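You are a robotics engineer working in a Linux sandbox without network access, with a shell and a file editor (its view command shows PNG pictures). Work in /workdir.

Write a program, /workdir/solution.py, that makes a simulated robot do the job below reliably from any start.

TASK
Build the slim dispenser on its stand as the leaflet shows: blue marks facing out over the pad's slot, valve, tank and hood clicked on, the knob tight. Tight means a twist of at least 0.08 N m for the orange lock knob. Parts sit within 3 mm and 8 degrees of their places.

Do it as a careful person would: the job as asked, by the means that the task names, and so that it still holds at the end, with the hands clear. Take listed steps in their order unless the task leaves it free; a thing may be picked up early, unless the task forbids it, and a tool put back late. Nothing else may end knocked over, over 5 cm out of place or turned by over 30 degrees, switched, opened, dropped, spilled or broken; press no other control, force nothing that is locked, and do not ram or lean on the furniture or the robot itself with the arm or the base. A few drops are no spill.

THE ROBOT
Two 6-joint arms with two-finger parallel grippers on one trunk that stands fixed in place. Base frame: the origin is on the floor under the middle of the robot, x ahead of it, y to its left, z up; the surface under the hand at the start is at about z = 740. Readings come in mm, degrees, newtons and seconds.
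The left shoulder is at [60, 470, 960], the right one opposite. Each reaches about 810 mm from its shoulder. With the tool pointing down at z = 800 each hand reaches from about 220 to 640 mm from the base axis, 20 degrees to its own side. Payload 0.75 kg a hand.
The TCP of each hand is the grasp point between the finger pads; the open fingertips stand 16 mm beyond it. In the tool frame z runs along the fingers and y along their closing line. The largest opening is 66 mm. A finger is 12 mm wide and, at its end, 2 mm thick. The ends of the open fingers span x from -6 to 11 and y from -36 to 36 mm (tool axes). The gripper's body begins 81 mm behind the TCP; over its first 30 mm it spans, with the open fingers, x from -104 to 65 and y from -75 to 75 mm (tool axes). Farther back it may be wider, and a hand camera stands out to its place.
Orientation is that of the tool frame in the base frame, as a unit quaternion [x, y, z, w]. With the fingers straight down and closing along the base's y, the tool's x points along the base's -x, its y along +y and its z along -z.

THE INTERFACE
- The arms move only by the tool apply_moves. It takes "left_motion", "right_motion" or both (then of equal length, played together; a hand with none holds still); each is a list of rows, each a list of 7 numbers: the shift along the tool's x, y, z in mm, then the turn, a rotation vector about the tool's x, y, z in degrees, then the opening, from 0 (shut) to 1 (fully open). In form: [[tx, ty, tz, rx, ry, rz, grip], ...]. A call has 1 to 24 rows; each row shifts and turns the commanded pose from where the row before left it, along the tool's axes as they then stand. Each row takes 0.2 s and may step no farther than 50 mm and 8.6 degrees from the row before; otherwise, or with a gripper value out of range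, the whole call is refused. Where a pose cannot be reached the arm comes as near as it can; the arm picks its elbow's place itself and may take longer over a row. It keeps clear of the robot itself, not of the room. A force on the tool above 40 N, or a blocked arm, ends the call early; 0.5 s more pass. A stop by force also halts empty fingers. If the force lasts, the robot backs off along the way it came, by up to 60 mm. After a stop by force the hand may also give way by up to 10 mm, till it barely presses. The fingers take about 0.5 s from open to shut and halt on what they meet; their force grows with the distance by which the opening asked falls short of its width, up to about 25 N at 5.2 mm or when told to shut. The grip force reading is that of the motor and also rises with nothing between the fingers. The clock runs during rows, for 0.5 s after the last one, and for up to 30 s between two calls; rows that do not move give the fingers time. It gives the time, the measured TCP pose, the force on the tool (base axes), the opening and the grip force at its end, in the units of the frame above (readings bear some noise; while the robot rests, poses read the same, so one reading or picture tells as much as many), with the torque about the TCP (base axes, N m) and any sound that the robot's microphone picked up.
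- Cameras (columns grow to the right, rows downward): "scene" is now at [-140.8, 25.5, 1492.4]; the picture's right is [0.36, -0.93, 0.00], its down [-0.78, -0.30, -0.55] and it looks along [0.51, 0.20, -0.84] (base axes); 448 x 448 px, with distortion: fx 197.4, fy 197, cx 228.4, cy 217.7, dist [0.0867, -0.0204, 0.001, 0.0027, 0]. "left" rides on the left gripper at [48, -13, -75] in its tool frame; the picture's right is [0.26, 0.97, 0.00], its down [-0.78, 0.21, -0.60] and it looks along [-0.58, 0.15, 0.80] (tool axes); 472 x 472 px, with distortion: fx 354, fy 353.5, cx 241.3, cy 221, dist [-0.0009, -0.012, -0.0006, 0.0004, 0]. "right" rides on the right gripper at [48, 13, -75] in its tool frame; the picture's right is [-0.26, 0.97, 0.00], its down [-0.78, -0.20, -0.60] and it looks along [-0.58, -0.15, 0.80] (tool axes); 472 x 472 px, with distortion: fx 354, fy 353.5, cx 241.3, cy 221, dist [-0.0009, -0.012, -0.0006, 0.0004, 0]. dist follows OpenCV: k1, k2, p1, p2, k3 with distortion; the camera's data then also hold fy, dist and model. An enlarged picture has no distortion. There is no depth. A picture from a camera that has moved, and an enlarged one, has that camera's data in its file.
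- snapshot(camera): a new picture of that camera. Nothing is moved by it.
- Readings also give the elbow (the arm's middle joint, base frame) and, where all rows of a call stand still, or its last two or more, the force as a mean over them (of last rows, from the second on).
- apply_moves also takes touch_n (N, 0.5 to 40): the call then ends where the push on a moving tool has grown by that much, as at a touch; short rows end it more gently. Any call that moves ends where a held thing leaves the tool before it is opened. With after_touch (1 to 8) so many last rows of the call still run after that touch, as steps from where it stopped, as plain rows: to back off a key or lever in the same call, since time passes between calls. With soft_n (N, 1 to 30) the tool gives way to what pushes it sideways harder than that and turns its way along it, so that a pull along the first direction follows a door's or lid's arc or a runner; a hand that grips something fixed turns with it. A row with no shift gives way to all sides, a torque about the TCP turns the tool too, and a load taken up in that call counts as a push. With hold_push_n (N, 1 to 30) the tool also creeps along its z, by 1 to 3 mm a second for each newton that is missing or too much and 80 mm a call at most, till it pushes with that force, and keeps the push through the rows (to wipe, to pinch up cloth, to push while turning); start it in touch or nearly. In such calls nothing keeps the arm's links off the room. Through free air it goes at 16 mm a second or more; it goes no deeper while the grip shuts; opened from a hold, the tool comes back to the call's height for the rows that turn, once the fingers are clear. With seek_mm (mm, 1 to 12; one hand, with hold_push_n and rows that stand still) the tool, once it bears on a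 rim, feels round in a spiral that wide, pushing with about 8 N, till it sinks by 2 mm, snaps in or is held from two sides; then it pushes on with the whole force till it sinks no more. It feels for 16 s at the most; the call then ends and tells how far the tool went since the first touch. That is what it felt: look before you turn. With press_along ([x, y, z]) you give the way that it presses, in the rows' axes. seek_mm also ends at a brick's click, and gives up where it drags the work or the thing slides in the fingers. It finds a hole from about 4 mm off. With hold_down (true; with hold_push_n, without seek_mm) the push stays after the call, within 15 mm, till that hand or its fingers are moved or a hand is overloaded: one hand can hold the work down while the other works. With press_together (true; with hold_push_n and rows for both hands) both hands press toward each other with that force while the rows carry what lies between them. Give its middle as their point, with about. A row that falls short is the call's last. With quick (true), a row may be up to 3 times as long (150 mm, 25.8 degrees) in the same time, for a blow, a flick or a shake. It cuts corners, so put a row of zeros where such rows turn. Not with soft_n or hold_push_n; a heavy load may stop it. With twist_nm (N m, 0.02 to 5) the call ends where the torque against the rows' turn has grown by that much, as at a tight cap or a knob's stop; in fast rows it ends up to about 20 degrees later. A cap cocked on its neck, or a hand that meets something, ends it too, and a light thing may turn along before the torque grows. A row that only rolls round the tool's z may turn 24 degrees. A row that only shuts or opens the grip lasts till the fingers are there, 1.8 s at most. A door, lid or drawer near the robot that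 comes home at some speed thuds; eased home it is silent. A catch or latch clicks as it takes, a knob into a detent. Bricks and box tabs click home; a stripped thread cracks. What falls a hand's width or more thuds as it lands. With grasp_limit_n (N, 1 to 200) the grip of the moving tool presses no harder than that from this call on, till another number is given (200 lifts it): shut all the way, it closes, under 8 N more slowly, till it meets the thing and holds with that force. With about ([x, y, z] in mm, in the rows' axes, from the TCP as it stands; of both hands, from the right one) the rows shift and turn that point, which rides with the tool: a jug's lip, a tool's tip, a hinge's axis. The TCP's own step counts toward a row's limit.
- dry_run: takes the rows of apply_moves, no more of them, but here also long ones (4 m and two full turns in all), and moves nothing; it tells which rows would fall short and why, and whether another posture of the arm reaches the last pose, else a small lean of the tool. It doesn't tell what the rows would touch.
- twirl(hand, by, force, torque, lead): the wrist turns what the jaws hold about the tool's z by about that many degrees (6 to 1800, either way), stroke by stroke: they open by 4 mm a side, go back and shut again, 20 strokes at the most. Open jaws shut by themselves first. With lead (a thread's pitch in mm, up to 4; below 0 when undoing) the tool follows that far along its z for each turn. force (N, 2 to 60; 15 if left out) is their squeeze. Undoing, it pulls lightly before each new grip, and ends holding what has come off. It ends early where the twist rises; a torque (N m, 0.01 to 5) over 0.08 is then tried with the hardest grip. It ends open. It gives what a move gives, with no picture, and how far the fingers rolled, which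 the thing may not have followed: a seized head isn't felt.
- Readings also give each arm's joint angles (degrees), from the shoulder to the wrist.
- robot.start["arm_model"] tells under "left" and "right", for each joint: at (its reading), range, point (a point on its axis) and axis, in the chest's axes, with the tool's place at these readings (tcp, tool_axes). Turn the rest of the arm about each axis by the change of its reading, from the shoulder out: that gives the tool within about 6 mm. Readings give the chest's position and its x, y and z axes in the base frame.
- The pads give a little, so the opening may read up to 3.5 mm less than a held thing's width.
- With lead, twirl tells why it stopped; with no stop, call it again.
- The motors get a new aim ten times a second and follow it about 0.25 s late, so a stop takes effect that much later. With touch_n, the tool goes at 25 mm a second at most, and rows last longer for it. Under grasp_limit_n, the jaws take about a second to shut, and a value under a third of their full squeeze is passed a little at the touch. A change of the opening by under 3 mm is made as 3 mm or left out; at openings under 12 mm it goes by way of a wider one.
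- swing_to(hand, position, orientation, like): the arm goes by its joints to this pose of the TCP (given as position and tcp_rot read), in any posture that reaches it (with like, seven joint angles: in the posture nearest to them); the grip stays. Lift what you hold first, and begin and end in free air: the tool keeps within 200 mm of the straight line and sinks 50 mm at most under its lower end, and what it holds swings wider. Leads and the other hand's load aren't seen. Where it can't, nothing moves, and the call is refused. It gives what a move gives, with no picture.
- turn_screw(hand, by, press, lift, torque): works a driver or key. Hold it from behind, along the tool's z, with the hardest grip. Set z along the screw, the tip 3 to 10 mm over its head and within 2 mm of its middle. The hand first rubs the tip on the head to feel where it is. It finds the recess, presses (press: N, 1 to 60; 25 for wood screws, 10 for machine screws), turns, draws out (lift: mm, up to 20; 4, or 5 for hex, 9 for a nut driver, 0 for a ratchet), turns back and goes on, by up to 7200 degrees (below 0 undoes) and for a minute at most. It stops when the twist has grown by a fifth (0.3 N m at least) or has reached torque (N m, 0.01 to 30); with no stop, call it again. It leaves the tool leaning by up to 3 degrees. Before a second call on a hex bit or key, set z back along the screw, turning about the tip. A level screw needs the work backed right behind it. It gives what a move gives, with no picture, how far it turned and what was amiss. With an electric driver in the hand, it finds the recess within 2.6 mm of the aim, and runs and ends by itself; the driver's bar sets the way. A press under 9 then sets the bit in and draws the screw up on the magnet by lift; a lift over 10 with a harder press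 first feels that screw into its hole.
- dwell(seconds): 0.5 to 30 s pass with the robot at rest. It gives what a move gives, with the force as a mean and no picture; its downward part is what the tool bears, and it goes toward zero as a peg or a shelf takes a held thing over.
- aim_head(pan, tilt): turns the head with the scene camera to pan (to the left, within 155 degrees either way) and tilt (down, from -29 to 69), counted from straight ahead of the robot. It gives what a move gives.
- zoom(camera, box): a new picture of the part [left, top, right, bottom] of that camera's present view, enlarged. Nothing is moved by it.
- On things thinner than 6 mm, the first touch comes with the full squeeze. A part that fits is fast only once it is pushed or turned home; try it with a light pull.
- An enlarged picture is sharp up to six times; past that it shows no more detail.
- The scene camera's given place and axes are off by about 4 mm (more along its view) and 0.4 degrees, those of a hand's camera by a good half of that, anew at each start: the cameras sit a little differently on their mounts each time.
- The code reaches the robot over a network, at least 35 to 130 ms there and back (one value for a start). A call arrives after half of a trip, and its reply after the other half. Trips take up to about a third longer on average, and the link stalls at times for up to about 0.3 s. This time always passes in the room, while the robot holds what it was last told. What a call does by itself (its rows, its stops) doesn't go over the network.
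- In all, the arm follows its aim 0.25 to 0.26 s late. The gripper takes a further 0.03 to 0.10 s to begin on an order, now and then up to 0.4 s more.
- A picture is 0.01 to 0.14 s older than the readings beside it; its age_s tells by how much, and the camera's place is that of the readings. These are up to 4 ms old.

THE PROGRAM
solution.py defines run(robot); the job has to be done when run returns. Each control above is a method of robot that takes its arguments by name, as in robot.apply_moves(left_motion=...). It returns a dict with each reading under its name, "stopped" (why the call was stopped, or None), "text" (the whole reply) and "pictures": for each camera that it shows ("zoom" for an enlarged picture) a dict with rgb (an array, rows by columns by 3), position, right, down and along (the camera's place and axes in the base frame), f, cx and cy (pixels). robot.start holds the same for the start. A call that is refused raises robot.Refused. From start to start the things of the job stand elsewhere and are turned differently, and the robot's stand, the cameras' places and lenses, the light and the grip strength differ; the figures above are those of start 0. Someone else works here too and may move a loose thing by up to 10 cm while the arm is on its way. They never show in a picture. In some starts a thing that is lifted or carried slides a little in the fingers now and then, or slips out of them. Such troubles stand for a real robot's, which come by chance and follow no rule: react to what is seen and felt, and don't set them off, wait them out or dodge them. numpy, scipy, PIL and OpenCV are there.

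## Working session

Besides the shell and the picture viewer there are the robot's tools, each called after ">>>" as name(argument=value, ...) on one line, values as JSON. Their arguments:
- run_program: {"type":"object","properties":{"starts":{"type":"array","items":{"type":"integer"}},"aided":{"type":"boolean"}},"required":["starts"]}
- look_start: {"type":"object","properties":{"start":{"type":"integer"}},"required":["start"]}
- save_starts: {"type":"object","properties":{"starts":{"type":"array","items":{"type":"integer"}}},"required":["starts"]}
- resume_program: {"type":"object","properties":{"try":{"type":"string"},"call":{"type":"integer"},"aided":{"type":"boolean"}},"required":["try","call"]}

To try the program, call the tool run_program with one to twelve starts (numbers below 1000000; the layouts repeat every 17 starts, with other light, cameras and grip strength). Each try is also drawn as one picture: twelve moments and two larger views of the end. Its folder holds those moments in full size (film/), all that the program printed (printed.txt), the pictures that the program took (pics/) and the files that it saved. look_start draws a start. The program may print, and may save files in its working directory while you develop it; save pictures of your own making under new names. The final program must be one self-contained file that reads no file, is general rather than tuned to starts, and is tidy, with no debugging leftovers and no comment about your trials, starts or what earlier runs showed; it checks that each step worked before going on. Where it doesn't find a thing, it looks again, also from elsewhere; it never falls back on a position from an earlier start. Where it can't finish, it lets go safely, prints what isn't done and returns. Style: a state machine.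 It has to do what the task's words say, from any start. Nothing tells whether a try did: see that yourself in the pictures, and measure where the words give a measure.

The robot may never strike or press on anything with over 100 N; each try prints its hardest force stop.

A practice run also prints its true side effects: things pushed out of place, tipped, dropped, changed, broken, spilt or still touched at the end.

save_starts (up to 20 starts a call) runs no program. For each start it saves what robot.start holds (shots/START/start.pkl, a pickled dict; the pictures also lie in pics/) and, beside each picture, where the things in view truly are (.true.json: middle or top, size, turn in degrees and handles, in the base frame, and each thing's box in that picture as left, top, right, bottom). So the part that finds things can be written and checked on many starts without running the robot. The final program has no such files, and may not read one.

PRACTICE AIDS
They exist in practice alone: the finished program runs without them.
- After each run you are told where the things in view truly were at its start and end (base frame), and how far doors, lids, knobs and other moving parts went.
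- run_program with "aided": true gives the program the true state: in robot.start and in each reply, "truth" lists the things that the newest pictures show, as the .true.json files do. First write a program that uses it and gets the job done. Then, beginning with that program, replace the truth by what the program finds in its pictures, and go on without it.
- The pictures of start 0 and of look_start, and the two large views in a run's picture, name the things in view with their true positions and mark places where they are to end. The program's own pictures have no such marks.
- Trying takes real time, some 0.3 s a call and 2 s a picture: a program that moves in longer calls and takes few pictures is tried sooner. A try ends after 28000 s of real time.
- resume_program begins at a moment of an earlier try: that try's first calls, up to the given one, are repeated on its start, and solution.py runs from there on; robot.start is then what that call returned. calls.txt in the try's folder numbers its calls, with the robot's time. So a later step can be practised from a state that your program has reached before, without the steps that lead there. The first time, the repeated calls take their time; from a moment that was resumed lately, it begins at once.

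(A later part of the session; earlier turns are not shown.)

```bash
cd /workdir; ls; wc -l src/*.py; diff -r src_058 src | wc -l
```

```text
__pycache__
a1.txt
a2.txt
colours.pkl
dev.py
e1.py
ed.py
ex1.py
ex2.py
ex3.py
ex4.py
ex5.py
ex6.py
exlib.py
hook.py
hp.py
hs.py
kn.sh
lg.sh
lib0.py
m_finger.py
m_finger2.py
m_pad.py
m_parts.py
m_stand.py
mc1.txt
mc2.txt
mk.sh
mont.py
off.py
pics
pk.py
plot.py
pset.py
pz.py
runs
shots
sm.sh
solution.py
src
src_042
src_058
st.sh
start0
surv.py
t.py
t2.py
t20.py
t21.py
t22.py
t23.py
t24.py
t25.py
t26.py
t27.py
t28.py
t29.py
t3.py
t30.py
t31.py
t32.py
t33.py
t34.py
t35.py
t36.py
t37.py
t38.py
t39.py
t4.py
t5.py
t6.py
t7.py
t8.py
t9.py
tw.py
vs.py
x1.py
x2.py
x3.py
x4.py
x5.py
x6.py
x7.py
x8.py
   231 src/a_geom.py
   163 src/b_things.py
   332 src/c_vision.py
    71 src/d_kin.py
   166 src/e_arm.py
   139 src/f_belief.py
   197 src/g_hand.py
   308 src/h_world.py
   274 src/i_plan.py
   507 src/k_build.py
  2388 total
229
```

```bash
cd /workdir; diff -u src_058/c_vision.py src/c_vision.py; diff -u src_058/b_things.py src/b_things.py; cat t35.py
```

```text
--- src_058/c_vision.py	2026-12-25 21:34:17.295876703 +0000
+++ src/c_vision.py	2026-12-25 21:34:17.323807315 +0000
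@@ -6,8 +6,10 @@
     blue=((203, 236), (0.36, 2), (0.15, 2)), brown=((10, 29), (0.3, 0.72), (0.05, 0.52)),
     dark=((-99, 999), (-1, 0.48), (-1, 0.5)), grey=((-99, 999), (-1, 0.24), (0.26, 0.82)),
     sheen=((-99, 999), (-1, 0.2), (-1, 0.66)), steel=((-99, 999), (-1, 0.23), (0.2, 2)), white=((-99, 999), (-1, 0.25), (0.45, 2)),
-    orange=((10, 31), (0.64, 2), (0.33, 2)), red=((-12, 10), (0.55, 2), (0.15, 2)),
+    orange=((10, 31), (0.64, 2), (0.33, 2)), peach=((8, 28), (0.3, 2), (0.76, 2)),
+    red=((-12, 10), (0.55, 2), (0.15, 2)),
     yellow=((32, 60), (0.65, 2), (0.15, 2)), wood=((28, 47), (0.22, 0.66), (0.3, 2)))
+GLARED = dict(dark='sheen', orange='peach')             # what flat tops turn into under a lamp
 SHRINK = 3                              # coarse searches run on a picture this many times smaller
 
 
@@ -15,7 +17,9 @@
     """How well colours agree with a paint, from 0 to 1. Slack allows for deep shade, coloured light and glare."""
     low, high = np.array(PAINTS[paint], np.float32).T
     inside = np.minimum(hsv - low + np.float32([8, 0.15, 0.3]) * slack, high - hsv + np.float32([8, 0.15, 0]) * slack)
-    glare = np.maximum(agreement(hsv, 'sheen'), 0.6 * slack * agreement(hsv, 'steel')) if paint == 'dark' else 0
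+    glare = agreement(hsv, GLARED[paint]) if paint in GLARED else 0
+    if paint == 'dark' and slack:
+        glare = np.maximum(glare, 0.6 * agreement(hsv, 'steel'))
     return np.maximum(np.clip(inside / np.float32([4, 0.08, 0.08]) + 0.5, 0, 1).min(-1), glare)
 
 
@@ -260,16 +264,13 @@
     """Places at that height where a patch of the paint, about that many mm across, stands out."""
     depth = np.linalg.norm(view.at_height(view.size / 2, height) - view.eye)
     sigma = 0.3 * size * view.f / depth / SHRINK
-    small = view.paint(paint).copy()
-    for shape, T in blockers:
-        for quad in view.project(apply(T, shape.quads))[0]:
-            cv2.fillConvexPoly(small, quad.round().astype(np.int32), 0)
-    small = shrunk(small)
+    small = shrunk(view.paint(paint))
 
     def beneath(where):
         return view.at_height((np.argwhere(where)[:, ::-1] + 0.5) * SHRINK, height)
 
     small[small > 0] *= allowed(beneath(small > 0))
+    small[small > 0] *= ~blocked(view.eye, beneath(small > 0), blockers)
     strength = cv2.GaussianBlur(small, (0, 0), sigma) - 0.6 * cv2.GaussianBlur(small, (0, 0), 2.5 * sigma)
     peaks = (strength > 0.06) & (strength == cv2.dilate(strength, np.ones((2 * int(sigma) + 3,) * 2)))
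     return beneath(peaks)[np.argsort(-strength[peaks])[:count]]
--- src_058/b_things.py	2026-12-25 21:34:17.295911435 +0000
+++ src/b_things.py	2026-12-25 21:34:17.323042369 +0000
@@ -93,12 +93,13 @@
     [Solid((33, 28), 0, 24), Solid(3, 24, 34)], turns=(0, 180), tilts=((0, 0), (159, 0), (0, 162), (90, 0), (0, 90)), steady=(0, 4), seat=shift(z=178))
 
 KNOB = Kind(
-    [lathe([(0, 11), (3.6, 11), (3.6, 0), (13.3, 0), (13.3, 12.4), (11.8, 14), (0, 14)], 'orange')],
+    [lathe([(0, 11), (3.4, 11), (3.4, 1.7), (5.1, 0), (13.3, 0), (13.3, 12.4), (11.8, 14), (0, 14)], 'orange')],
     [Solid(13.3, 0, 14)], turns=None, tilts=((0, 0), (0, 90), (0, 180)), steady=(0, 1), seat=shift(z=203))
 
 MARKS = dict(                           # points on the blue marks, which look along -x
     tank=np.array([(-33, y, z) for y in (-13, 13) for z in range(10, 140, 15)]),
     pad=np.array([(-7, y, 46 + z) for y in (-6, 0, 6) for z in (-6, 0, 6)]))
+WAISTS = dict(pump=22, valve=13.5, knob=7)      # the heights about which these look much the same end for end
 PARTS = dict(nozzle=NOZZLE, pump=PUMP, valve=VALVE, tank=TANK, pad=PAD, strainer=STRAINER, hood=HOOD, knob=KNOB)
 FIXTURES = dict(stand=STAND, rack=RACK, holder=HOLDER, leaflet=LEAFLET)
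 STORED = dict(rack=dict(pump=shift(0, 0, 26), valve=shift(0, -50, 26)), holder=dict(pad=shift(z=4)))
from pset import *
adopt=World.adopt; SC={}
def ad(self,view,thing,fit,*a):
    r=adopt(self,view,thing,fit,*a)
    if fit: SC[thing.name]=merit(fit)
    return r
World.adopt=ad
for s in sorted(PS)[int(sys.argv[1])::2]:
    w,v=world(s); t=time.time(); SC.clear(); w.search(v,list(PARTS)); tr=truth(s); out=[]
    off=w.stand.pose[:3,3]-tr['stand'][:3,3]
    for k,T in tr.items():
        th=w.things[k]
        if not th.found: out.append(k+':LOST'); continue
        e=np.linalg.norm(th.middle-apply(T,th.shape.middle)-off); a=angle(th.pose[:3,2],T[:3,2]); y=0 if th.kind.turns is None else wrap(heading(th.pose[:3,0])-heading(T[:3,0]),360/len(th.kind.turns))
        if e>6 or a>6 or abs(y)>5: out.append(f'{k}:{e:.0f},{a:.0f},{y:.0f}')
    print(s,s%17,f'{time.time()-t:.0f}s',*out,*[f'{k}={x:.2f}' for k,x in SC.items() if x<0.67],end=' || ')
```

```bash
cd /workdir; cat src/c_vision.py
```

```text
# --------------------------------------------------------------------------- pictures

PAINTS = dict(                          # ranges of hue, saturation and value
    blue=((203, 236), (0.36, 2), (0.15, 2)), brown=((10, 29), (0.3, 0.72), (0.05, 0.52)),
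    dark=((-99, 999), (-1, 0.48), (-1, 0.5)), grey=((-99, 999), (-1, 0.24), (0.26, 0.82)),
    sheen=((-99, 999), (-1, 0.2), (-1, 0.66)), steel=((-99, 999), (-1, 0.23), (0.2, 2)), white=((-99, 999), (-1, 0.25), (0.45, 2)),
    orange=((10, 31), (0.64, 2), (0.33, 2)), peach=((8, 28), (0.3, 2), (0.76, 2)),
    red=((-12, 10), (0.55, 2), (0.15, 2)),
    yellow=((32, 60), (0.65, 2), (0.15, 2)), wood=((28, 47), (0.22, 0.66), (0.3, 2)))
GLARED = dict(dark='sheen', orange='peach')             # what flat tops turn into under a lamp
SHRINK = 3                              # coarse searches run on a picture this many times smaller


def agreement(hsv, paint, slack=0.0):
    """How well colours agree with a paint, from 0 to 1. Slack allows for deep shade, coloured light and glare."""
    low, high = np.array(PAINTS[paint], np.float32).T
    inside = np.minimum(hsv - low + np.float32([8, 0.15, 0.3]) * slack, high - hsv + np.float32([8, 0.15, 0]) * slack)
    glare = agreement(hsv, GLARED[paint]) if paint in GLARED else 0
    if paint == 'dark' and slack:
        glare = np.maximum(glare, 0.6 * agreement(hsv, 'steel'))
    return np.maximum(np.clip(inside / np.float32([4, 0.08, 0.08]) + 0.5, 0, 1).min(-1), glare)


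class Fixed:
    def __init__(self, T):
        self.pose = T


class View:
    """One picture without distortion; `frame.pose` tells where its camera is."""

    def __init__(self, picture, frame=None):
        self.rgb = np.ascontiguousarray(picture['rgb'])
        self.f, self.centre = float(picture['f']), np.array([picture['cx'], picture['cy']], float)
        self.size = np.array(self.rgb.shape[1::-1])
        self.frame = frame or Fixed(camera_of(picture))
        self.soft = cv2.GaussianBlur(self.rgb.astype(np.float32), (0, 0), 0.8)
        self.hsv = cv2.cvtColor(self.soft / 255, cv2.COLOR_RGB2HSV)
        self.hsv[..., 0] = wrap(self.hsv[..., 0] - 120) + 120
        self.maps = {}

    @property
    def camera(self):
        return self.frame.pose

    @property
    def eye(self):
        return self.camera[:3, 3]

    def project(self, points):
        local = apply(inv(self.camera), points)
        depth = np.maximum(local[..., 2], 1.0)
        return self.centre + self.f * local[..., :2] / depth[..., None], depth

    def ray(self, uv):
        aside = (np.asarray(uv) - self.centre) / self.f
        ray = aside @ self.camera[:3, :2].T + self.camera[:3, 2]
        return ray / np.linalg.norm(ray, axis=-1, keepdims=True)

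    def at_height(self, uv, z):
        ray = self.ray(uv)
        return self.eye + ray * (z - self.eye[2]) / np.minimum(ray[..., 2:], -0.01)

    def within(self, uv, margin=3):
        return ((uv > margin) & (uv < self.size - 1 - margin)).all(-1)

    def paint(self, name):
        if name not in self.maps:
            self.maps[name] = agreement(self.hsv, name)
        return self.maps[name]

    def colours(self, uv):
        u, v = uv.round().astype(int).T
        return self.hsv[v, u]

    def coarse(self, name):
        """A shrunken map with a blank border, of a paint or of the edges across one of eight directions."""
        if ('coarse', name) not in self.maps:
            found = self.edge_maps() if name not in PAINTS else {name: shrunk(self.paint(name))}
            self.maps.update({('coarse', key): np.pad(m, 200) for key, m in found.items()})
        return self.maps['coarse', name]

    def edge_maps(self):
        small = shrunk(np.sqrt(self.soft + 4) * 16)
        gx, gy = cv2.Sobel(small, cv2.CV_32F, 1, 0) / 8, cv2.Sobel(small, cv2.CV_32F, 0, 1) / 8
        best = (gx ** 2 + gy ** 2).argmax(2)[..., None]
        gx, gy = np.take_along_axis(gx, best, 2)[..., 0], np.take_along_axis(gy, best, 2)[..., 0]
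        power, way = gx ** 2 + gy ** 2, np.arctan2(gy, gx)
        power = power / (power + 4.0 ** 2)
        return {k: cv2.GaussianBlur(power * (np.cos(way - k * np.pi / 8) ** 6 - 0.22), (0, 0), 0.8) for k in range(8)}


def blocked(eye, points, blockers):
    """Which points lie behind any of the blockers, given as pairs of shape and pose."""
    hidden = np.zeros(len(points), bool)
    for shape, T in blockers:
        source, local = apply(inv(T), eye), apply(inv(T), points)
        rays = local - source
        share = np.clip(rays @ (shape.middle - source) / (rays ** 2).sum(1), 0, 1)
        near = ~hidden & (np.linalg.norm(source + share[:, None] * rays - shape.middle, axis=1) < shape.radius)
        if near.any():
            hidden[near] = shape.hides(source, local[near])
    return hidden


def shrunk(image):
    rows, columns = np.array(image.shape[:2]) // SHRINK
    return cv2.resize(image[:rows * SHRINK, :columns * SHRINK], (columns, rows), interpolation=cv2.INTER_AREA)


def camera_of(picture):
    u, _, vt = np.linalg.svd(np.c_[picture['right'], picture['down'], picture['along']])
    return pose(picture['position'], u @ vt)


def joined(tiles):
    """One picture out of several enlarged parts of the same view."""
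    f = np.mean([t['f'] for t in tiles])
    corners = np.array([[(0 - t['cx'], 0 - t['cy']), np.array(t['rgb'].shape[1::-1]) - (t['cx'], t['cy'])] for t in tiles])
    corners = corners * f / np.array([t['f'] for t in tiles])[:, None, None]
    low, high = corners[:, 0].min(0), corners[:, 1].max(0)
    rgb = np.zeros((*(high - low).astype(int)[::-1], 3), np.uint8)
    for tile, corner in zip(tiles, corners[:, 0]):
        cv2.warpAffine(tile['rgb'], np.c_[np.eye(2) * f / tile['f'], corner - low], rgb.shape[1::-1], rgb,
                       cv2.INTER_LINEAR, cv2.BORDER_TRANSPARENT)
    return dict(tiles[0], rgb=rgb, f=f, cx=-low[0], cy=-low[1])


# --------------------------------------------------------------------------- fitting shapes to pictures

class Trace:
    """The visible edges of a shape in one view, with the picture's edges found near them."""

    def __init__(self, view, shape, T, blockers=(), spacing=5.0, margin=3):
        eye = apply(inv(T), view.eye)
        depth = np.linalg.norm(eye - shape.middle)
        self.edges, self.shares = shape.edge_samples(eye, max(spacing * depth / view.f, shape.radius / 45))
        points, ways = shape.on_edges(self.edges, self.shares)
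        own = ~shape.hides(eye, points)
        keep = own & view.within(view.project(apply(T, points))[0], margin)
        keep[keep] = ~blocked(view.eye, apply(T, points[keep]), blockers)
        self.share_seen = keep.sum() / max(own.sum(), 1)
        self.view, self.points, self.ways = view, points[keep], ways[keep]
        self.edges, self.shares = self.edges[keep], self.shares[keep]
        self.place(T)

    def place(self, T):
        self.uv = self.view.project(apply(T, self.points))[0]
        along = self.view.project(apply(T, self.points + 0.1 * self.ways))[0] - self.uv
        self.along = along / np.maximum(np.linalg.norm(along, axis=1), 1e-9)[:, None]
        self.across = self.along[:, ::-1] * (1, -1)

    def search(self, reach, keep=4):
        """Finds the strongest steps in colour across each edge, up to `reach` pixels from it."""
        steps = np.arange(-reach - 2, reach + 3, dtype=float)
        grid = self.uv[:, None] + steps[None, :, None] * self.across[:, None]
        profile = sum(cv2.remap(self.view.soft, (grid + t * self.along[:, None]).astype(np.float32), None,
                                cv2.INTER_LINEAR, borderMode=cv2.BORDER_REPLICATE) for t in (-3, -1.5, 0, 1.5, 3)) / 5
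        slope = np.linalg.norm(profile[:, 2:] - profile[:, :-2], axis=2) / 2
        left, mid, right = slope[:, :-2], slope[:, 1:-1], slope[:, 2:]
        peaks = np.where((mid >= left) & (mid > right), mid, 0) * 8 / np.sqrt(profile[:, 2:-2].mean(2) + 4)
        best = np.argsort(-peaks, axis=1)[:, :keep]
        fine = (left - right) / np.minimum(2 * (left - 2 * mid + right), -1e-6)
        self.offsets = steps[2:-2][best] + np.clip(np.take_along_axis(fine, best, 1), -0.5, 0.5)
        height = np.take_along_axis(peaks, best, 1)
        self.strength = height ** 2 / (height ** 2 + 3.0 ** 2) * np.sqrt(height / np.maximum(height[:, :1], 1e-6))

    def errors(self, points, scale):
        """Signed distances in pixels from the projected points to the likeliest found edges, and their weights."""
        moved_by = np.einsum('ij,ij->i', self.view.project(points)[0] - self.uv, self.across)
        errors = self.offsets - moved_by[:, None]
        weights = self.strength / (1 + (errors / scale) ** 2) ** 2
        best = weights.argmax(1)[:, None]
        return np.take_along_axis(errors, best, 1)[:, 0], np.take_along_axis(weights, best, 1)[:, 0]

    def slopes(self, points, pivot):
        """Change of those distances per mm of shift and per degree of turn about the pivot."""
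        camera = self.view.camera
        local = apply(inv(camera), points)
        g = np.c_[self.across, -np.einsum('ij,ij->i', self.across, local[:, :2]) / local[:, 2]]
        g = (g * self.view.f / local[:, 2:]) @ camera[:3, :3].T
        return np.c_[g, np.radians(np.cross(points - pivot, g))]


def painted(view, shape, T, blockers, count=80):
    """Pixels that should show the shape's faces, with their paints."""
    points, paints = shape.face_samples(apply(inv(T), view.eye), count)
    points = apply(T, points)
    keep = ~blocked(view.eye, points, blockers)
    return view.project(points[keep])[0], paints[keep]


def change(shape, A, B):
    """Shift of the shape's middle and turn about it, from pose A to pose B."""
    return np.r_[apply(B, shape.middle) - apply(A, shape.middle), turn_of(B @ inv(A))]


def changed(shape, T, step):
    return pose(step[:3]) @ turned_about(T, apply(T, shape.middle), turn(step[3:]))


class Fit:
    """A shape's pose fitted to the edges in a view, starting at T. `cover` is the covariance of its change from
    the prior pose. `weight` and `pull` hold what the picture alone says, as a quadratic about the result."""

    def __init__(self, view, shape, T, cover, prior=None, blockers=(), reaches=(10, 6, 4, 2)):
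        prior = T if prior is None else prior
        stiffness = np.linalg.inv(cover + np.eye(6) * 1e-6)
        self.pose, self.score, self.likeness, self.share_seen = T, 0.0, 0.0, 0.0
        self.edges = self.paint = 0.0
        per_mm = view.f / view.project(apply(T, shape.middle))[1]
        for i, reach in enumerate(reaches):
            if i % 2 == 0:
                trace = Trace(view, shape, T, blockers)
            if len(trace.points) < 12:
                return
            trace.place(T)
            trace.search(reach)
            for scale in (0.8, 0.6, 0.4, 0.4):
                points = apply(T, trace.points)
                errors, weights = trace.errors(points, max(reach * scale, 0.25 * per_mm, 1.0))
                J = trace.slopes(points, apply(T, shape.middle))
                weights = weights / ((0.6 * reach) ** 2 + (0.3 * per_mm) ** 2)
                self.weight, pull = J.T @ (J * weights[:, None]), J.T @ (errors * weights)
                step = np.linalg.solve(stiffness + self.weight, pull - stiffness @ change(shape, prior, T))
                T, self.pull = changed(shape, T, step), pull - self.weight @ step
        self.pose, self.share_seen = T, trace.share_seen
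        self.edges = float(trace.errors(apply(T, trace.points), max(2.0, 0.45 * per_mm))[1].mean())
        spots, paints = painted(view, shape, T, blockers)
        inside = view.within(spots, 0)
        colours, paints = view.colours(spots[inside]), paints[inside]
        strict, self.paint = (sum(agreement(colours[paints == paint], paint, slack).sum() for paint in set(paints))
                              / max(len(paints), 1) for slack in (0.0, 1.0))
        self.score = self.edges * min(1.0, strict + 0.2)
        self.likeness = self.edges * min(1.0, self.paint + 0.4)


def slide(view, shape, T, reach_mm, blockers=(), count=3):
    """Slides the shape's edges and paints over the picture. Returns the best scores, each with the ray on which
    the shape's middle then lies."""
    uv, depth = view.project(apply(T, shape.middle))
    reach = int(min(reach_mm * view.f / depth / SHRINK, 60)) + 1
    trace = Trace(view, shape, T, blockers, 6.0, -reach * SHRINK // 2)
    spots, paints = painted(view, shape, T, blockers, 50)
    if len(trace.points) < 10 or not len(spots):
        return []
    ways = np.round(np.arctan2(trace.across[:, 1], trace.across[:, 0]) / np.pi * 8).astype(int) % 8
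    score = np.zeros((2 * reach + 1,) * 2, np.float32)
    for places, names, weight in ((trace.uv, ways, 1.0), (spots, paints, 0.5)):
        corners = np.round(np.clip(places + 0.5, -300, view.size + 300) / SHRINK - 0.5).astype(int) + 200 - reach
        for (u, v), name in zip(corners, names):
            score += view.coarse(name)[v:v + 2 * reach + 1, u:u + 2 * reach + 1] * (weight / len(names))
    found = []
    for _ in range(count):
        v, u = np.unravel_index(score.argmax(), score.shape)
        found.append((float(score[v, u]) * trace.share_seen ** 0.3, view.ray(uv + (np.array([u, v]) - reach) * SHRINK)))
        score[max(v - 3, 0):v + 4, max(u - 3, 0):u + 4] = -1
    return found


def blobs(view, paint, size, height, allowed, blockers, count):
    """Places at that height where a patch of the paint, about that many mm across, stands out."""
    depth = np.linalg.norm(view.at_height(view.size / 2, height) - view.eye)
    sigma = 0.3 * size * view.f / depth / SHRINK
    small = shrunk(view.paint(paint))

    def beneath(where):
        return view.at_height((np.argwhere(where)[:, ::-1] + 0.5) * SHRINK, height)

    small[small > 0] *= allowed(beneath(small > 0))
    small[small > 0] *= ~blocked(view.eye, beneath(small > 0), blockers)
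    strength = cv2.GaussianBlur(small, (0, 0), sigma) - 0.6 * cv2.GaussianBlur(small, (0, 0), 2.5 * sigma)
    peaks = (strength > 0.06) & (strength == cv2.dilate(strength, np.ones((2 * int(sigma) + 3,) * 2)))
    return beneath(peaks)[np.argsort(-strength[peaks])[:count]]


def table_outline(view):
    """The outline of the bench's top in the base frame's x and y."""
    wood = cv2.morphologyEx(shrunk(view.paint('wood')), cv2.MORPH_OPEN, np.ones((5, 5))) > 0.7
    _, labels, sizes, _ = cv2.connectedComponentsWithStats(wood.astype(np.uint8))
    large = 1 + np.nonzero(sizes[1:, cv2.CC_STAT_AREA] > 0.03 * wood.sum())[0]
    corners = cv2.convexHull(np.argwhere(np.isin(labels, large))[:, ::-1].astype(np.int32))[:, 0]
    return view.at_height((corners + 0.5) * SHRINK, TABLE)[:, :2]


def lying_cover(mm=15.0, degrees=8.0):
    return np.diag([mm, mm, 0.3, 0.1, 0.1, degrees]) ** 2


def best_placed(view, shape, starts, reach_mm, blockers, reaches=(7, 5, 3, 2)):
    """The best fit of a shape that keeps its height and tilt, out of several rough poses."""
    trials = []
    for T in starts:
        middle = apply(T, shape.middle)
        trials += [(score, pose(view.eye + ray * (middle[2] - view.eye[2]) / ray[2] - middle) @ T)
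                   for score, ray in slide(view, shape, T, reach_mm, blockers, 2)]
    trials.sort(key=lambda trial: -trial[0])
    fits = [Fit(view, shape, T, lying_cover(), blockers=blockers, reaches=reaches) for _, T in trials[:6]]
    return max(fits, key=merit, default=None)


def merit(fit):
    return fit.score * min(1.0, 0.4 + fit.share_seen)


def propped(view, shape, T, blockers):
    """The best fit near a level pose, for a thing that lies with one end on something else."""
    def grounded(T):
        sight = apply(T, shape.middle) - view.eye
        return pose(sight * (TABLE - apply(T, shape.points)[:, 2].min()) / sight[2]) @ T

    def refit(T, cover):
        return Fit(view, shape, grounded(T), cover, blockers=blockers, reaches=(12, 9, 6, 4, 2, 2))

    starts = [changed(shape, T, np.array([0, 0, 0, x, y, z])) for x, y, z in product((-7, 7), (-7, 7), (-10, 0, 10))]
    return refit(max((refit(start, spread(12.0, 8.0)) for start in starts), key=merit).pose, np.diag([2, 2, 0.5, 3, 3, 3]) ** 2)


def hunt(view, kind, rests, allowed, blockers):
    """Fits for a thing that lies somewhere on the table in one of the given ways, the best first."""
    shape, fits = kind.shape, []
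    main = shape.paints == kind.main
    heart = np.average(shape.middles[main], axis=0, weights=shape.areas[main])
    size = np.median(np.ptp(shape.quads[main].reshape(-1, 3), axis=0))
    for rest in rests:
        span = 360 if abs(rest[2, 2]) < 0.99 else 360 // len(kind.turns) if kind.turns else 1
        turned = [spin(z=yaw) @ rest for yaw in range(0, span, 12)]
        for place in blobs(view, kind.main, size, TABLE + apply(rest, heart)[2], allowed, blockers, 6):
            fits.append(best_placed(view, shape, [pose(place - apply(T, heart)) @ T for T in turned], 10 + size / 2, blockers))
    return sorted((fit for fit in fits if fit and allowed(apply(fit.pose, shape.middle))), key=merit, reverse=True)
```

```bash
cd /workdir; cat src/h_world.py; cat pset.py
```

```text
# --------------------------------------------------------------------------- the bench as the robot knows it

SEEN = 0.45                             # a fit with this score confirms a thing where it was expected
FOUND = 0.55                            # and with this one a thing that was searched for, or one that is easily mistaken
MISTAKABLE = ('stand', 'pad')
SLIDING = np.diag([7, 1, 7, 2, 8, 2]) ** 2              # how a part may shift between the pads, in the tool's axes
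TRUNK = Solid((200, 700), 0, 828, (-28, 0))


class World:
    def __init__(self, robot):
        self.link, self.belief = Link(robot), Belief()
        self.hands = [Hand(self.link, self.belief, side) for side in ('left', 'right')]
        kinds = dict(FIXTURES, **PARTS, neighbour=NEIGHBOUR)
        self.things = {name: Thing(self.belief, name, kind) for name, kind in kinds.items()}
        self.stand = self.things['stand']
        self.head = self.outline = None

    def other(self, hand):
        return self.hands[hand is self.hands[0]]

    def known(self, without=()):
        return [thing for thing in self.things.values() if thing.found and thing not in without]

    def blockers(self, lens_frame, without=()):
        return [(thing.shape, thing.pose) for thing in self.known(without)] + [
            blocker for hand in self.hands for blocker in hand.blockers(lens_frame is hand.camera)]

    # ----------------------------------------------------------------------- looking

    def doubt(self, thing, camera):
        """By how many mm a thing may lie off where a camera expects it."""
        return np.sqrt(np.linalg.eigvalsh(self.belief.between(thing, camera, thing.middle)[1][:3, :3])[-1])

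    def match(self, view, frame, shape, blockers, doubt, guesses=()):
        """The best fit of a shape near to where its frame is believed to be, or to other guesses. It counts in its
        favour that much of the shape shows and in the right colours, and against it that it lies far off."""
        T, middle = frame.pose, apply(frame.pose, shape.middle)
        cover = 2 * self.belief.between(frame, view.frame, middle)[1] + doubt
        reach = 3 * np.sqrt(np.linalg.eigvalsh(cover[:3, :3])[-1])
        fits = [Fit(view, shape, T, cover, T, blockers, (12, 8, 6, 4, 2, 2))]
        for guess in [T, *guesses]:
            sight = apply(guess, shape.middle) - view.eye
            for _, ray in slide(view, shape, guess, reach, blockers, 3 if guess is T else 1):
                aside = np.linalg.norm(np.cross(ray, unit(apply(fits[0].pose, shape.middle) - view.eye))) * view.f
                if aside > 3 or guess is not T:
                    start = pose(ray * np.linalg.norm(sight) - sight) @ guess
                    fits.append(Fit(view, shape, start, cover, T, blockers, (9, 6, 4, 3, 2, 2)))

        def evidence(fit):
            step = change(shape, T, fit.pose)
            support = (fit.edges * (0.3 + 0.7 * fit.paint) - 0.25) * np.sqrt(fit.share_seen + 0.01)
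            return support - 0.004 * step @ np.linalg.solve(cover, step)

        return max(fits, key=evidence)

    def rematch(self, view, part, blockers, fit):
        """A better fit of a held part, if there is one that has it slid or tipped between the pads."""
        tool, ray = part.parent.pose, unit(part.middle - view.eye)
        ways = lever(part.middle - apply(tool, TIP)) @ np.kron(np.eye(2), tool[:3, :3])
        guesses = [changed(part.shape, part.pose, np.r_[ray * mm, 0, 0, 0] + ways[:, 4] * degrees)
                   for mm in (-6, 0, 6, 12, 18) for degrees in (-8, 0, 8)]
        slid = self.match(view, part, part.shape, blockers, ways @ SLIDING @ ways.T, guesses)
        if slid.likeness < max(fit.likeness + 0.08, FOUND) or slid.share_seen < 0.6 * fit.share_seen or slid.paint < fit.paint - 0.1:
            return fit
        part.loosen(ways @ SLIDING @ ways.T, part.middle)
        return slid

    def observe(self, view, thing):
        """Measures a thing in a view. True where it shows, False where it is missing, None where one can't tell."""
        blockers = self.blockers(view.frame, [thing])
        trace = Trace(view, thing.shape, thing.pose, blockers)
        enough = 0.04 if self.doubt(thing, view.frame) < 2.5 else 0.15
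        if trace.share_seen < enough or len(trace.points) < 18:
            return None
        fit = self.match(view, thing, thing.shape, blockers, spread(0.5, 0.5))
        in_hand = any(hand.held is thing and hand.camera is view.frame for hand in self.hands)
        if in_hand and fit.likeness < max(FOUND, thing.scores.get(view.frame, 0) - 0.1):
            fit = self.rematch(view, thing, blockers, fit)
        if fit.likeness < (FOUND if thing.name in MISTAKABLE else SEEN) or fit.share_seen < 0.8 * enough:
            missing = trace.share_seen > 0.5 or (in_hand and fit.likeness < 0.35)
            thing.misses += missing
            return False if missing else None
        thing.misses, thing.scores[view.frame] = 0, fit.likeness
        self.belief.absorb(thing, view, thing.shape, fit)
        self.check_way(view, thing, blockers, fit)
        return True

    def check_way(self, view, thing, blockers, fit):
        """Settles which way round a thing lies, where its outline leaves that open."""
        if thing.name in MARKS and not thing.marked:
            self.check_mark(view, thing, blockers)
        if thing.name in WAISTS and not thing.marked:
            self.check_ends(view, thing, blockers, fit)

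    def check_ends(self, view, thing, blockers, fit):
        """Turns the idea of a thing end for end where it fits better so. Only a clear case seen close up is final."""
        other = Fit(view, thing.shape, fit.pose @ shift(z=2 * WAISTS[thing.name]) @ spin(x=180), spread(1.5, 3.0), blockers=blockers)
        thing.marked = abs(other.likeness - fit.likeness) > 0.12 and view.frame is not self.head.frame
        if other.likeness > fit.likeness + 0.06 and other.share_seen > 0.7 * fit.share_seen:
            thing.put(other.pose, spread(2.0, 2.0), thing.parent)

    def check_mark(self, view, thing, blockers):
        """Turns the idea of a thing round where its blue mark proves to be on the other side. Glare can hide a mark,
        so one that has been seen is not doubted again."""
        blue, squarely = [], unit(thing.middle - view.eye) @ thing.pose[:3, 0] > 0.3
        for T in (thing.pose, thing.pose @ spin(z=180)):
            points = apply(T, MARKS[thing.name])
            uv = view.project(points)[0]
            seen = view.within(uv) & ~blocked(view.eye, points, blockers) & (unit(points[0] - view.eye) @ T[:3, 0] > 0.12)
            blue.append(agreement(view.colours(uv[seen]), 'blue', 1.0).mean() if seen.sum() > 4 else np.nan)
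        thing.marked = blue[0] > 0.6 or blue[1] > 0.6
        if (blue[0] < 0.1 and squarely) or blue[1] > 0.6:
            thing.put(thing.pose @ spin(z=180), spread(2.0, 2.0), thing.parent)

    def look(self, lens, things, focus=None):
        """Takes a picture of the things, or of the points in focus, and measures them in it, the best seen first."""
        for hand in self.hands:
            hand.drift()
        margin = 4 + 2.5 * max(self.doubt(thing, lens.frame) for thing in things)
        view = lens.view(np.concatenate([thing.corners for thing in things]) if focus is None else focus, margin)
        shown = {t: len(Trace(view, t.shape, t.pose, self.blockers(view.frame, [t]), 8.0).points) for t in things}
        seen = {thing: self.observe(view, thing) for thing in sorted(things, key=shown.get, reverse=True)}
        return seen[things[0]]

    def gauge(self, hand):
        """Finds how the hand's camera sits, from where the fingers show in it."""
        for width in (24, 60):
            hand.arm.set_opening(width)
            shape = finger_shape(hand.width)
            view = hand.lens.view(apply(hand.pose, shape.points[shape.points[:, 2] > -22]), 8)
            fit = self.match(view, hand.tool, shape, (), spread(0.5, 0.5))
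            if fit.likeness > SEEN:
                self.belief.absorb(hand.tool, view, shape, fit)

    # ----------------------------------------------------------------------- finding things

    def panorama(self, pan=6):
        """A sharp picture of the whole bench from the head."""
        if self.head is None:
            self.link.call('aim_head', pan=pan, tilt=48)
            picture = self.link.snapshot('scene')
            frame = Frame(self.belief, camera_of(picture), None, np.diag([3, 3, 6, 0.35, 0.35, 0.35]) ** 2)
            self.head = Lens(self.link, 'scene', picture, frame)
        side = self.head.size // 5 + 1
        corners = [np.array([u, v]) * side + self.head.size // 2 for v in (-1, 0) for u in (-1.5, -0.5, 0.5)]
        return View(joined([self.link.zoom('scene', [*c, *(c + side)]) for c in corners]), self.head.frame)

    def inset(self, places):
        """How far places lie inside this work place's part of the bench."""
        along = np.roll(self.outline, -1, axis=0) - self.outline
        inward = along[:, ::-1] * (-1, 1) / np.linalg.norm(along, axis=1)[:, None]
        inward *= np.sign(np.einsum('ij,ij->i', self.outline.mean(0) - self.outline, inward))[:, None]
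        inside = (places[..., :2] @ inward.T - np.einsum('ij,ij->i', self.outline, inward)).min(-1)
        if not self.stand.found:
            return np.minimum(inside, 900 - np.hypot(places[..., 0], places[..., 1]))
        return np.minimum(inside, ((330, 440) - apply(inv(self.stand.pose), places)[..., :2]).min(-1))

    def adopt(self, view, thing, fit, shape=None):
        """Starts a thing anew from a fit that a search gave."""
        if fit is None or merit(fit) < FOUND:
            return False
        thing.put(fit.pose, lying_cover(20.0, 15.0))
        thing.marked = False
        self.belief.absorb(thing, view, shape or thing.shape, fit)
        self.check_way(view, thing, self.blockers(view.frame, [thing]), fit)
        return True

    def seek(self, view, thing, kind=None):
        """Searches a view for a thing on the free parts of the table that it sees steeply enough, in its usual rest first."""
        def vacant(places):
            steep = view.eye[2] - places[..., 2] > 0.45 * np.linalg.norm(places - view.eye, axis=-1)
            return steep & (np.minimum(self.inset(places), self.spare(places)) > 0)

        kind, blockers = kind or thing.kind, self.blockers(view.frame, [thing])
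        fits = hunt(view, kind, kind.rests[:kind.usual], vacant, blockers)[:1]
        if not fits or merit(fits[0]) < 0.7:
            fits += hunt(view, kind, kind.rests[kind.usual:], vacant, blockers)[:1]
        best = max(fits, key=merit, default=None)
        if self.adopt(view, thing, best, kind.shape) or best is None or merit(best) < 0.25:
            return thing.found
        if self.adopt(view, thing, propped(view, kind.shape, best.pose, blockers), kind.shape):
            thing.loosen(spread(2.0, 2.0), thing.middle)
        return thing.found

    def seek_fixtures(self, view):
        if self.outline is None:
            self.outline = table_outline(view)
        if not self.stand.found:
            if not self.seek(view, self.stand):
                return
            self.things['neighbour'].put(self.stand.pose, spread(0, 0), self.stand)
        leaflet = self.things['leaflet']
        if not leaflet.found:
            starts = [self.stand.pose @ shift(200) @ spin(z=yaw) for yaw in range(-15, 16, 5)]
            fit = best_placed(view, leaflet.shape, starts, 130, self.blockers(view.frame), (20, 12, 7, 4, 2))
            if fit and fit.score > 0.3:
                leaflet.put(fit.pose, spread(0, 0), self.stand)
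        for name, stored in STORED.items():
            fixture = self.things[name]
            if not fixture.found and self.seek(view, fixture, loaded(name)):
                for part, T in stored.items():
                    self.things[part].put(fixture.pose @ T, spread(0.5, 1.0), fixture)

    def seek_on_seat(self, view, part):
        part.put(self.stand.pose @ part.kind.seat, spread(2.5, 2.0), self.stand)
        fit = self.match(view, part, part.shape, self.blockers(view.frame, [part]), spread(0.5, 0.5))
        part.found = merit(fit) > FOUND
        if part.found:
            self.belief.absorb(part, view, part.shape, fit)
        return part.found

    def credible(self, lens, part):
        """Whether a find also shows clearly in a closer look, and lies where there is room for it."""
        if not self.look(lens, [part]) or part.scores[lens.frame] < FOUND:
            return False
        points = apply(part.pose, part.kind.surface)
        return part.parent is self.stand or min(self.spare(points, [part]).min(), self.inset(points).min()) > -4

    def search(self, view, names, due=None):
        """Checks these parts in a view and searches it for those that are not where they were. The one that is due
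        may also be on its seat."""
        self.seek_fixtures(view)
        parts = sorted((self.things[name] for name in names), key=lambda part: -part.shape.radius)
        for part in parts:
            part.found = part.found and self.observe(view, part) is not False
        for part in parts:
            if self.stand.found and not part.found and not (part is due and self.seek_on_seat(view, part)):
                self.seek(view, part)

    # ----------------------------------------------------------------------- keeping clear

    def spare(self, points, without=(), needs=0.0):
        """The room that each point has to spare from the things on the bench, counted up to 50 mm."""
        flat = points.reshape(-1, 3)
        least = np.full(len(flat), 50.0) + needs
        for thing in self.known(without):
            near = np.nonzero(np.linalg.norm(flat - thing.middle, axis=1) < thing.shape.radius + least + 5)[0]
            for solid in thing.kind.solids if len(near) else ():
                least[near] = np.minimum(least[near], solid.distance(thing.pose, flat[near]))
        return (least - needs).reshape(points.shape[:-1])

    def clearance(self, hand, q, width, without=(), load=np.zeros((0, 3)), other_at=None):
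        """Room to spare round an arm in a posture, with a load given as points in the tool's frame."""
        T = hand.at(q)
        points, needs = gripper_points(width)
        centres, radii = hand.spheres(q)
        points, needs = np.r_[apply(T, np.r_[points, load]), centres[5:12]], np.r_[needs, np.zeros(len(load)), radii[5:12]]
        spare = min(self.spare(points, without, needs).min(), (points[:, 2] - needs).min() - TABLE)
        other = self.other(hand)
        far_centres, far_radii = other.spheres(other.q if other_at is None else other_at)
        apart = (np.linalg.norm(centres[:, None] - far_centres, axis=2) - radii[:, None] - far_radii).min() - 15
        base = apply(T, gripper_points(width)[0]) - hand.chain.shoulder
        own = np.hypot(np.hypot(base[:, 0], base[:, 1]), np.maximum(base[:, 2], 0)).min() - 125
        return min(spare, apart, own, (TRUNK.distance(np.eye(4), points) - needs).min())

    def room(self, hand):
        """Room to spare round an arm and its load where they are."""
        return self.clearance(hand, hand.q, hand.width, [hand.held], hand.load())

    def route(self, hand, goal):
        """Postures that lead to the goal, by the shortest of the ways with ample room, or else with less."""
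        start, without, load = hand.q, [hand.held], hand.load()
        ends = [(hand.at(q)[:3, 3], self.clearance(hand, q, hand.width, without, load)) for q in (start, goal)]

        def passable(a, b, room, leeway):
            shares = np.linspace(0, 1, 2 * len(hand.arm.sweep(a, b, 50.0)) + 1)[1:]
            for share in sorted(shares, key=lambda s: s * 7 % 1):
                q = a + share * (b - a)
                wanted = min([room] + [spare - leeway + 0.15 * np.linalg.norm(hand.at(q)[:3, 3] - at) for at, spare in ends])
                if self.clearance(hand, q, hand.width, without, load) < wanted:
                    return False
            return True

        def over(q):
            T = hand.at(q)
            inward = unit((hand.chain.shoulder - T[:3, 3]) * (1, 1, 0))
            lifted = [hand.posture(pose(inward * back + UP * up) @ T) for up in (40, 90, 150, 230, 300) for back in (0, 0.4 * up, up)]
            return [q] + [p for p in lifted + [hand.posture(backed(T, 60))] if p is not None]

        def length(postures):
            return sum(np.abs((b - a) * (1, 1.5, 1, 0.2, 0.3, 0.1)).sum() for a, b in zip(postures, postures[1:]))

        ways = sorted(([start, a, *via, b, goal] for a in over(start) for b in over(goal) for via in ([], [hand.home])), key=length)
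        for room, leeway in ((18, 1.5), (10, 3), (4, 6)):
            legs = {}
            for way in ways:
                pairs = [(a, b) for a, b in zip(way, way[1:]) if a is not b]
                for a, b in sorted(pairs, key=lambda pair: (legs.get((id(pair[0]), id(pair[1])), True), length(pair))):
                    if (id(a), id(b)) not in legs:
                        legs[id(a), id(b)] = passable(a, b, room, leeway)
                    if not legs[id(a), id(b)]:
                        break
                else:
                    return [b for _, b in pairs]
        raise Setback('no clear way for the %s arm' % hand.side)

    def travel(self, hand, T, check=None):
        goal = hand.posture(T)
        if goal is None:
            raise Setback('a pose lies out of reach')
        hand.swing(self.route(hand, goal), check)

    def park(self, hand):
        if np.abs(hand.q - hand.home).max() > 8:
            hand.swing(self.route(hand, hand.home))
"""all first panoramas: PS[start] = (robot-like, )"""
from surv import *
import json,time
from PIL import Image
def loadpic(f):
    d=json.load(open(f[:-3]+'json')); d['rgb']=np.array(Image.open(f).convert('RGB')); return d
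class FR:
    def __init__(s,r): s.r=r; s.start=r['start']; s.k=0
    def aim_head(s,**k): return s.start
    def snapshot(s,**k): return dict(s.start,pictures=dict(scene=s.r['scene']))
    def zoom(s,**k): s.k+=1; return dict(pictures=dict(zoom=s.r['tiles'][(s.k-1)%6]))
PS=dict(R)
for d in sorted(glob.glob('runs/*')):
    s=int(d.split('start')[1]); fs=sorted(glob.glob(d+'/pics/0[01]*_scene.png'))
    if s in PS or int(d[5:8])<30 or len(fs)<2: continue
    n=int(fs[1].split('/')[-1][:3])
    PS[s]=dict(start=R[17+s%17]['start'],scene=loadpic(fs[1]),tiles=[loadpic(f'{d}/pics/{k:03d}_zoom.png') for k in range(n+1,n+7)])
def world(s):
    w=World(FR(PS[s]))
    for h in w.hands: h.arm.solved=(w.link.reading,h.home)
    w.link.call=lambda c,**k: getattr(w.link.robot,c)(**k)
    return w,w.panorama()
```

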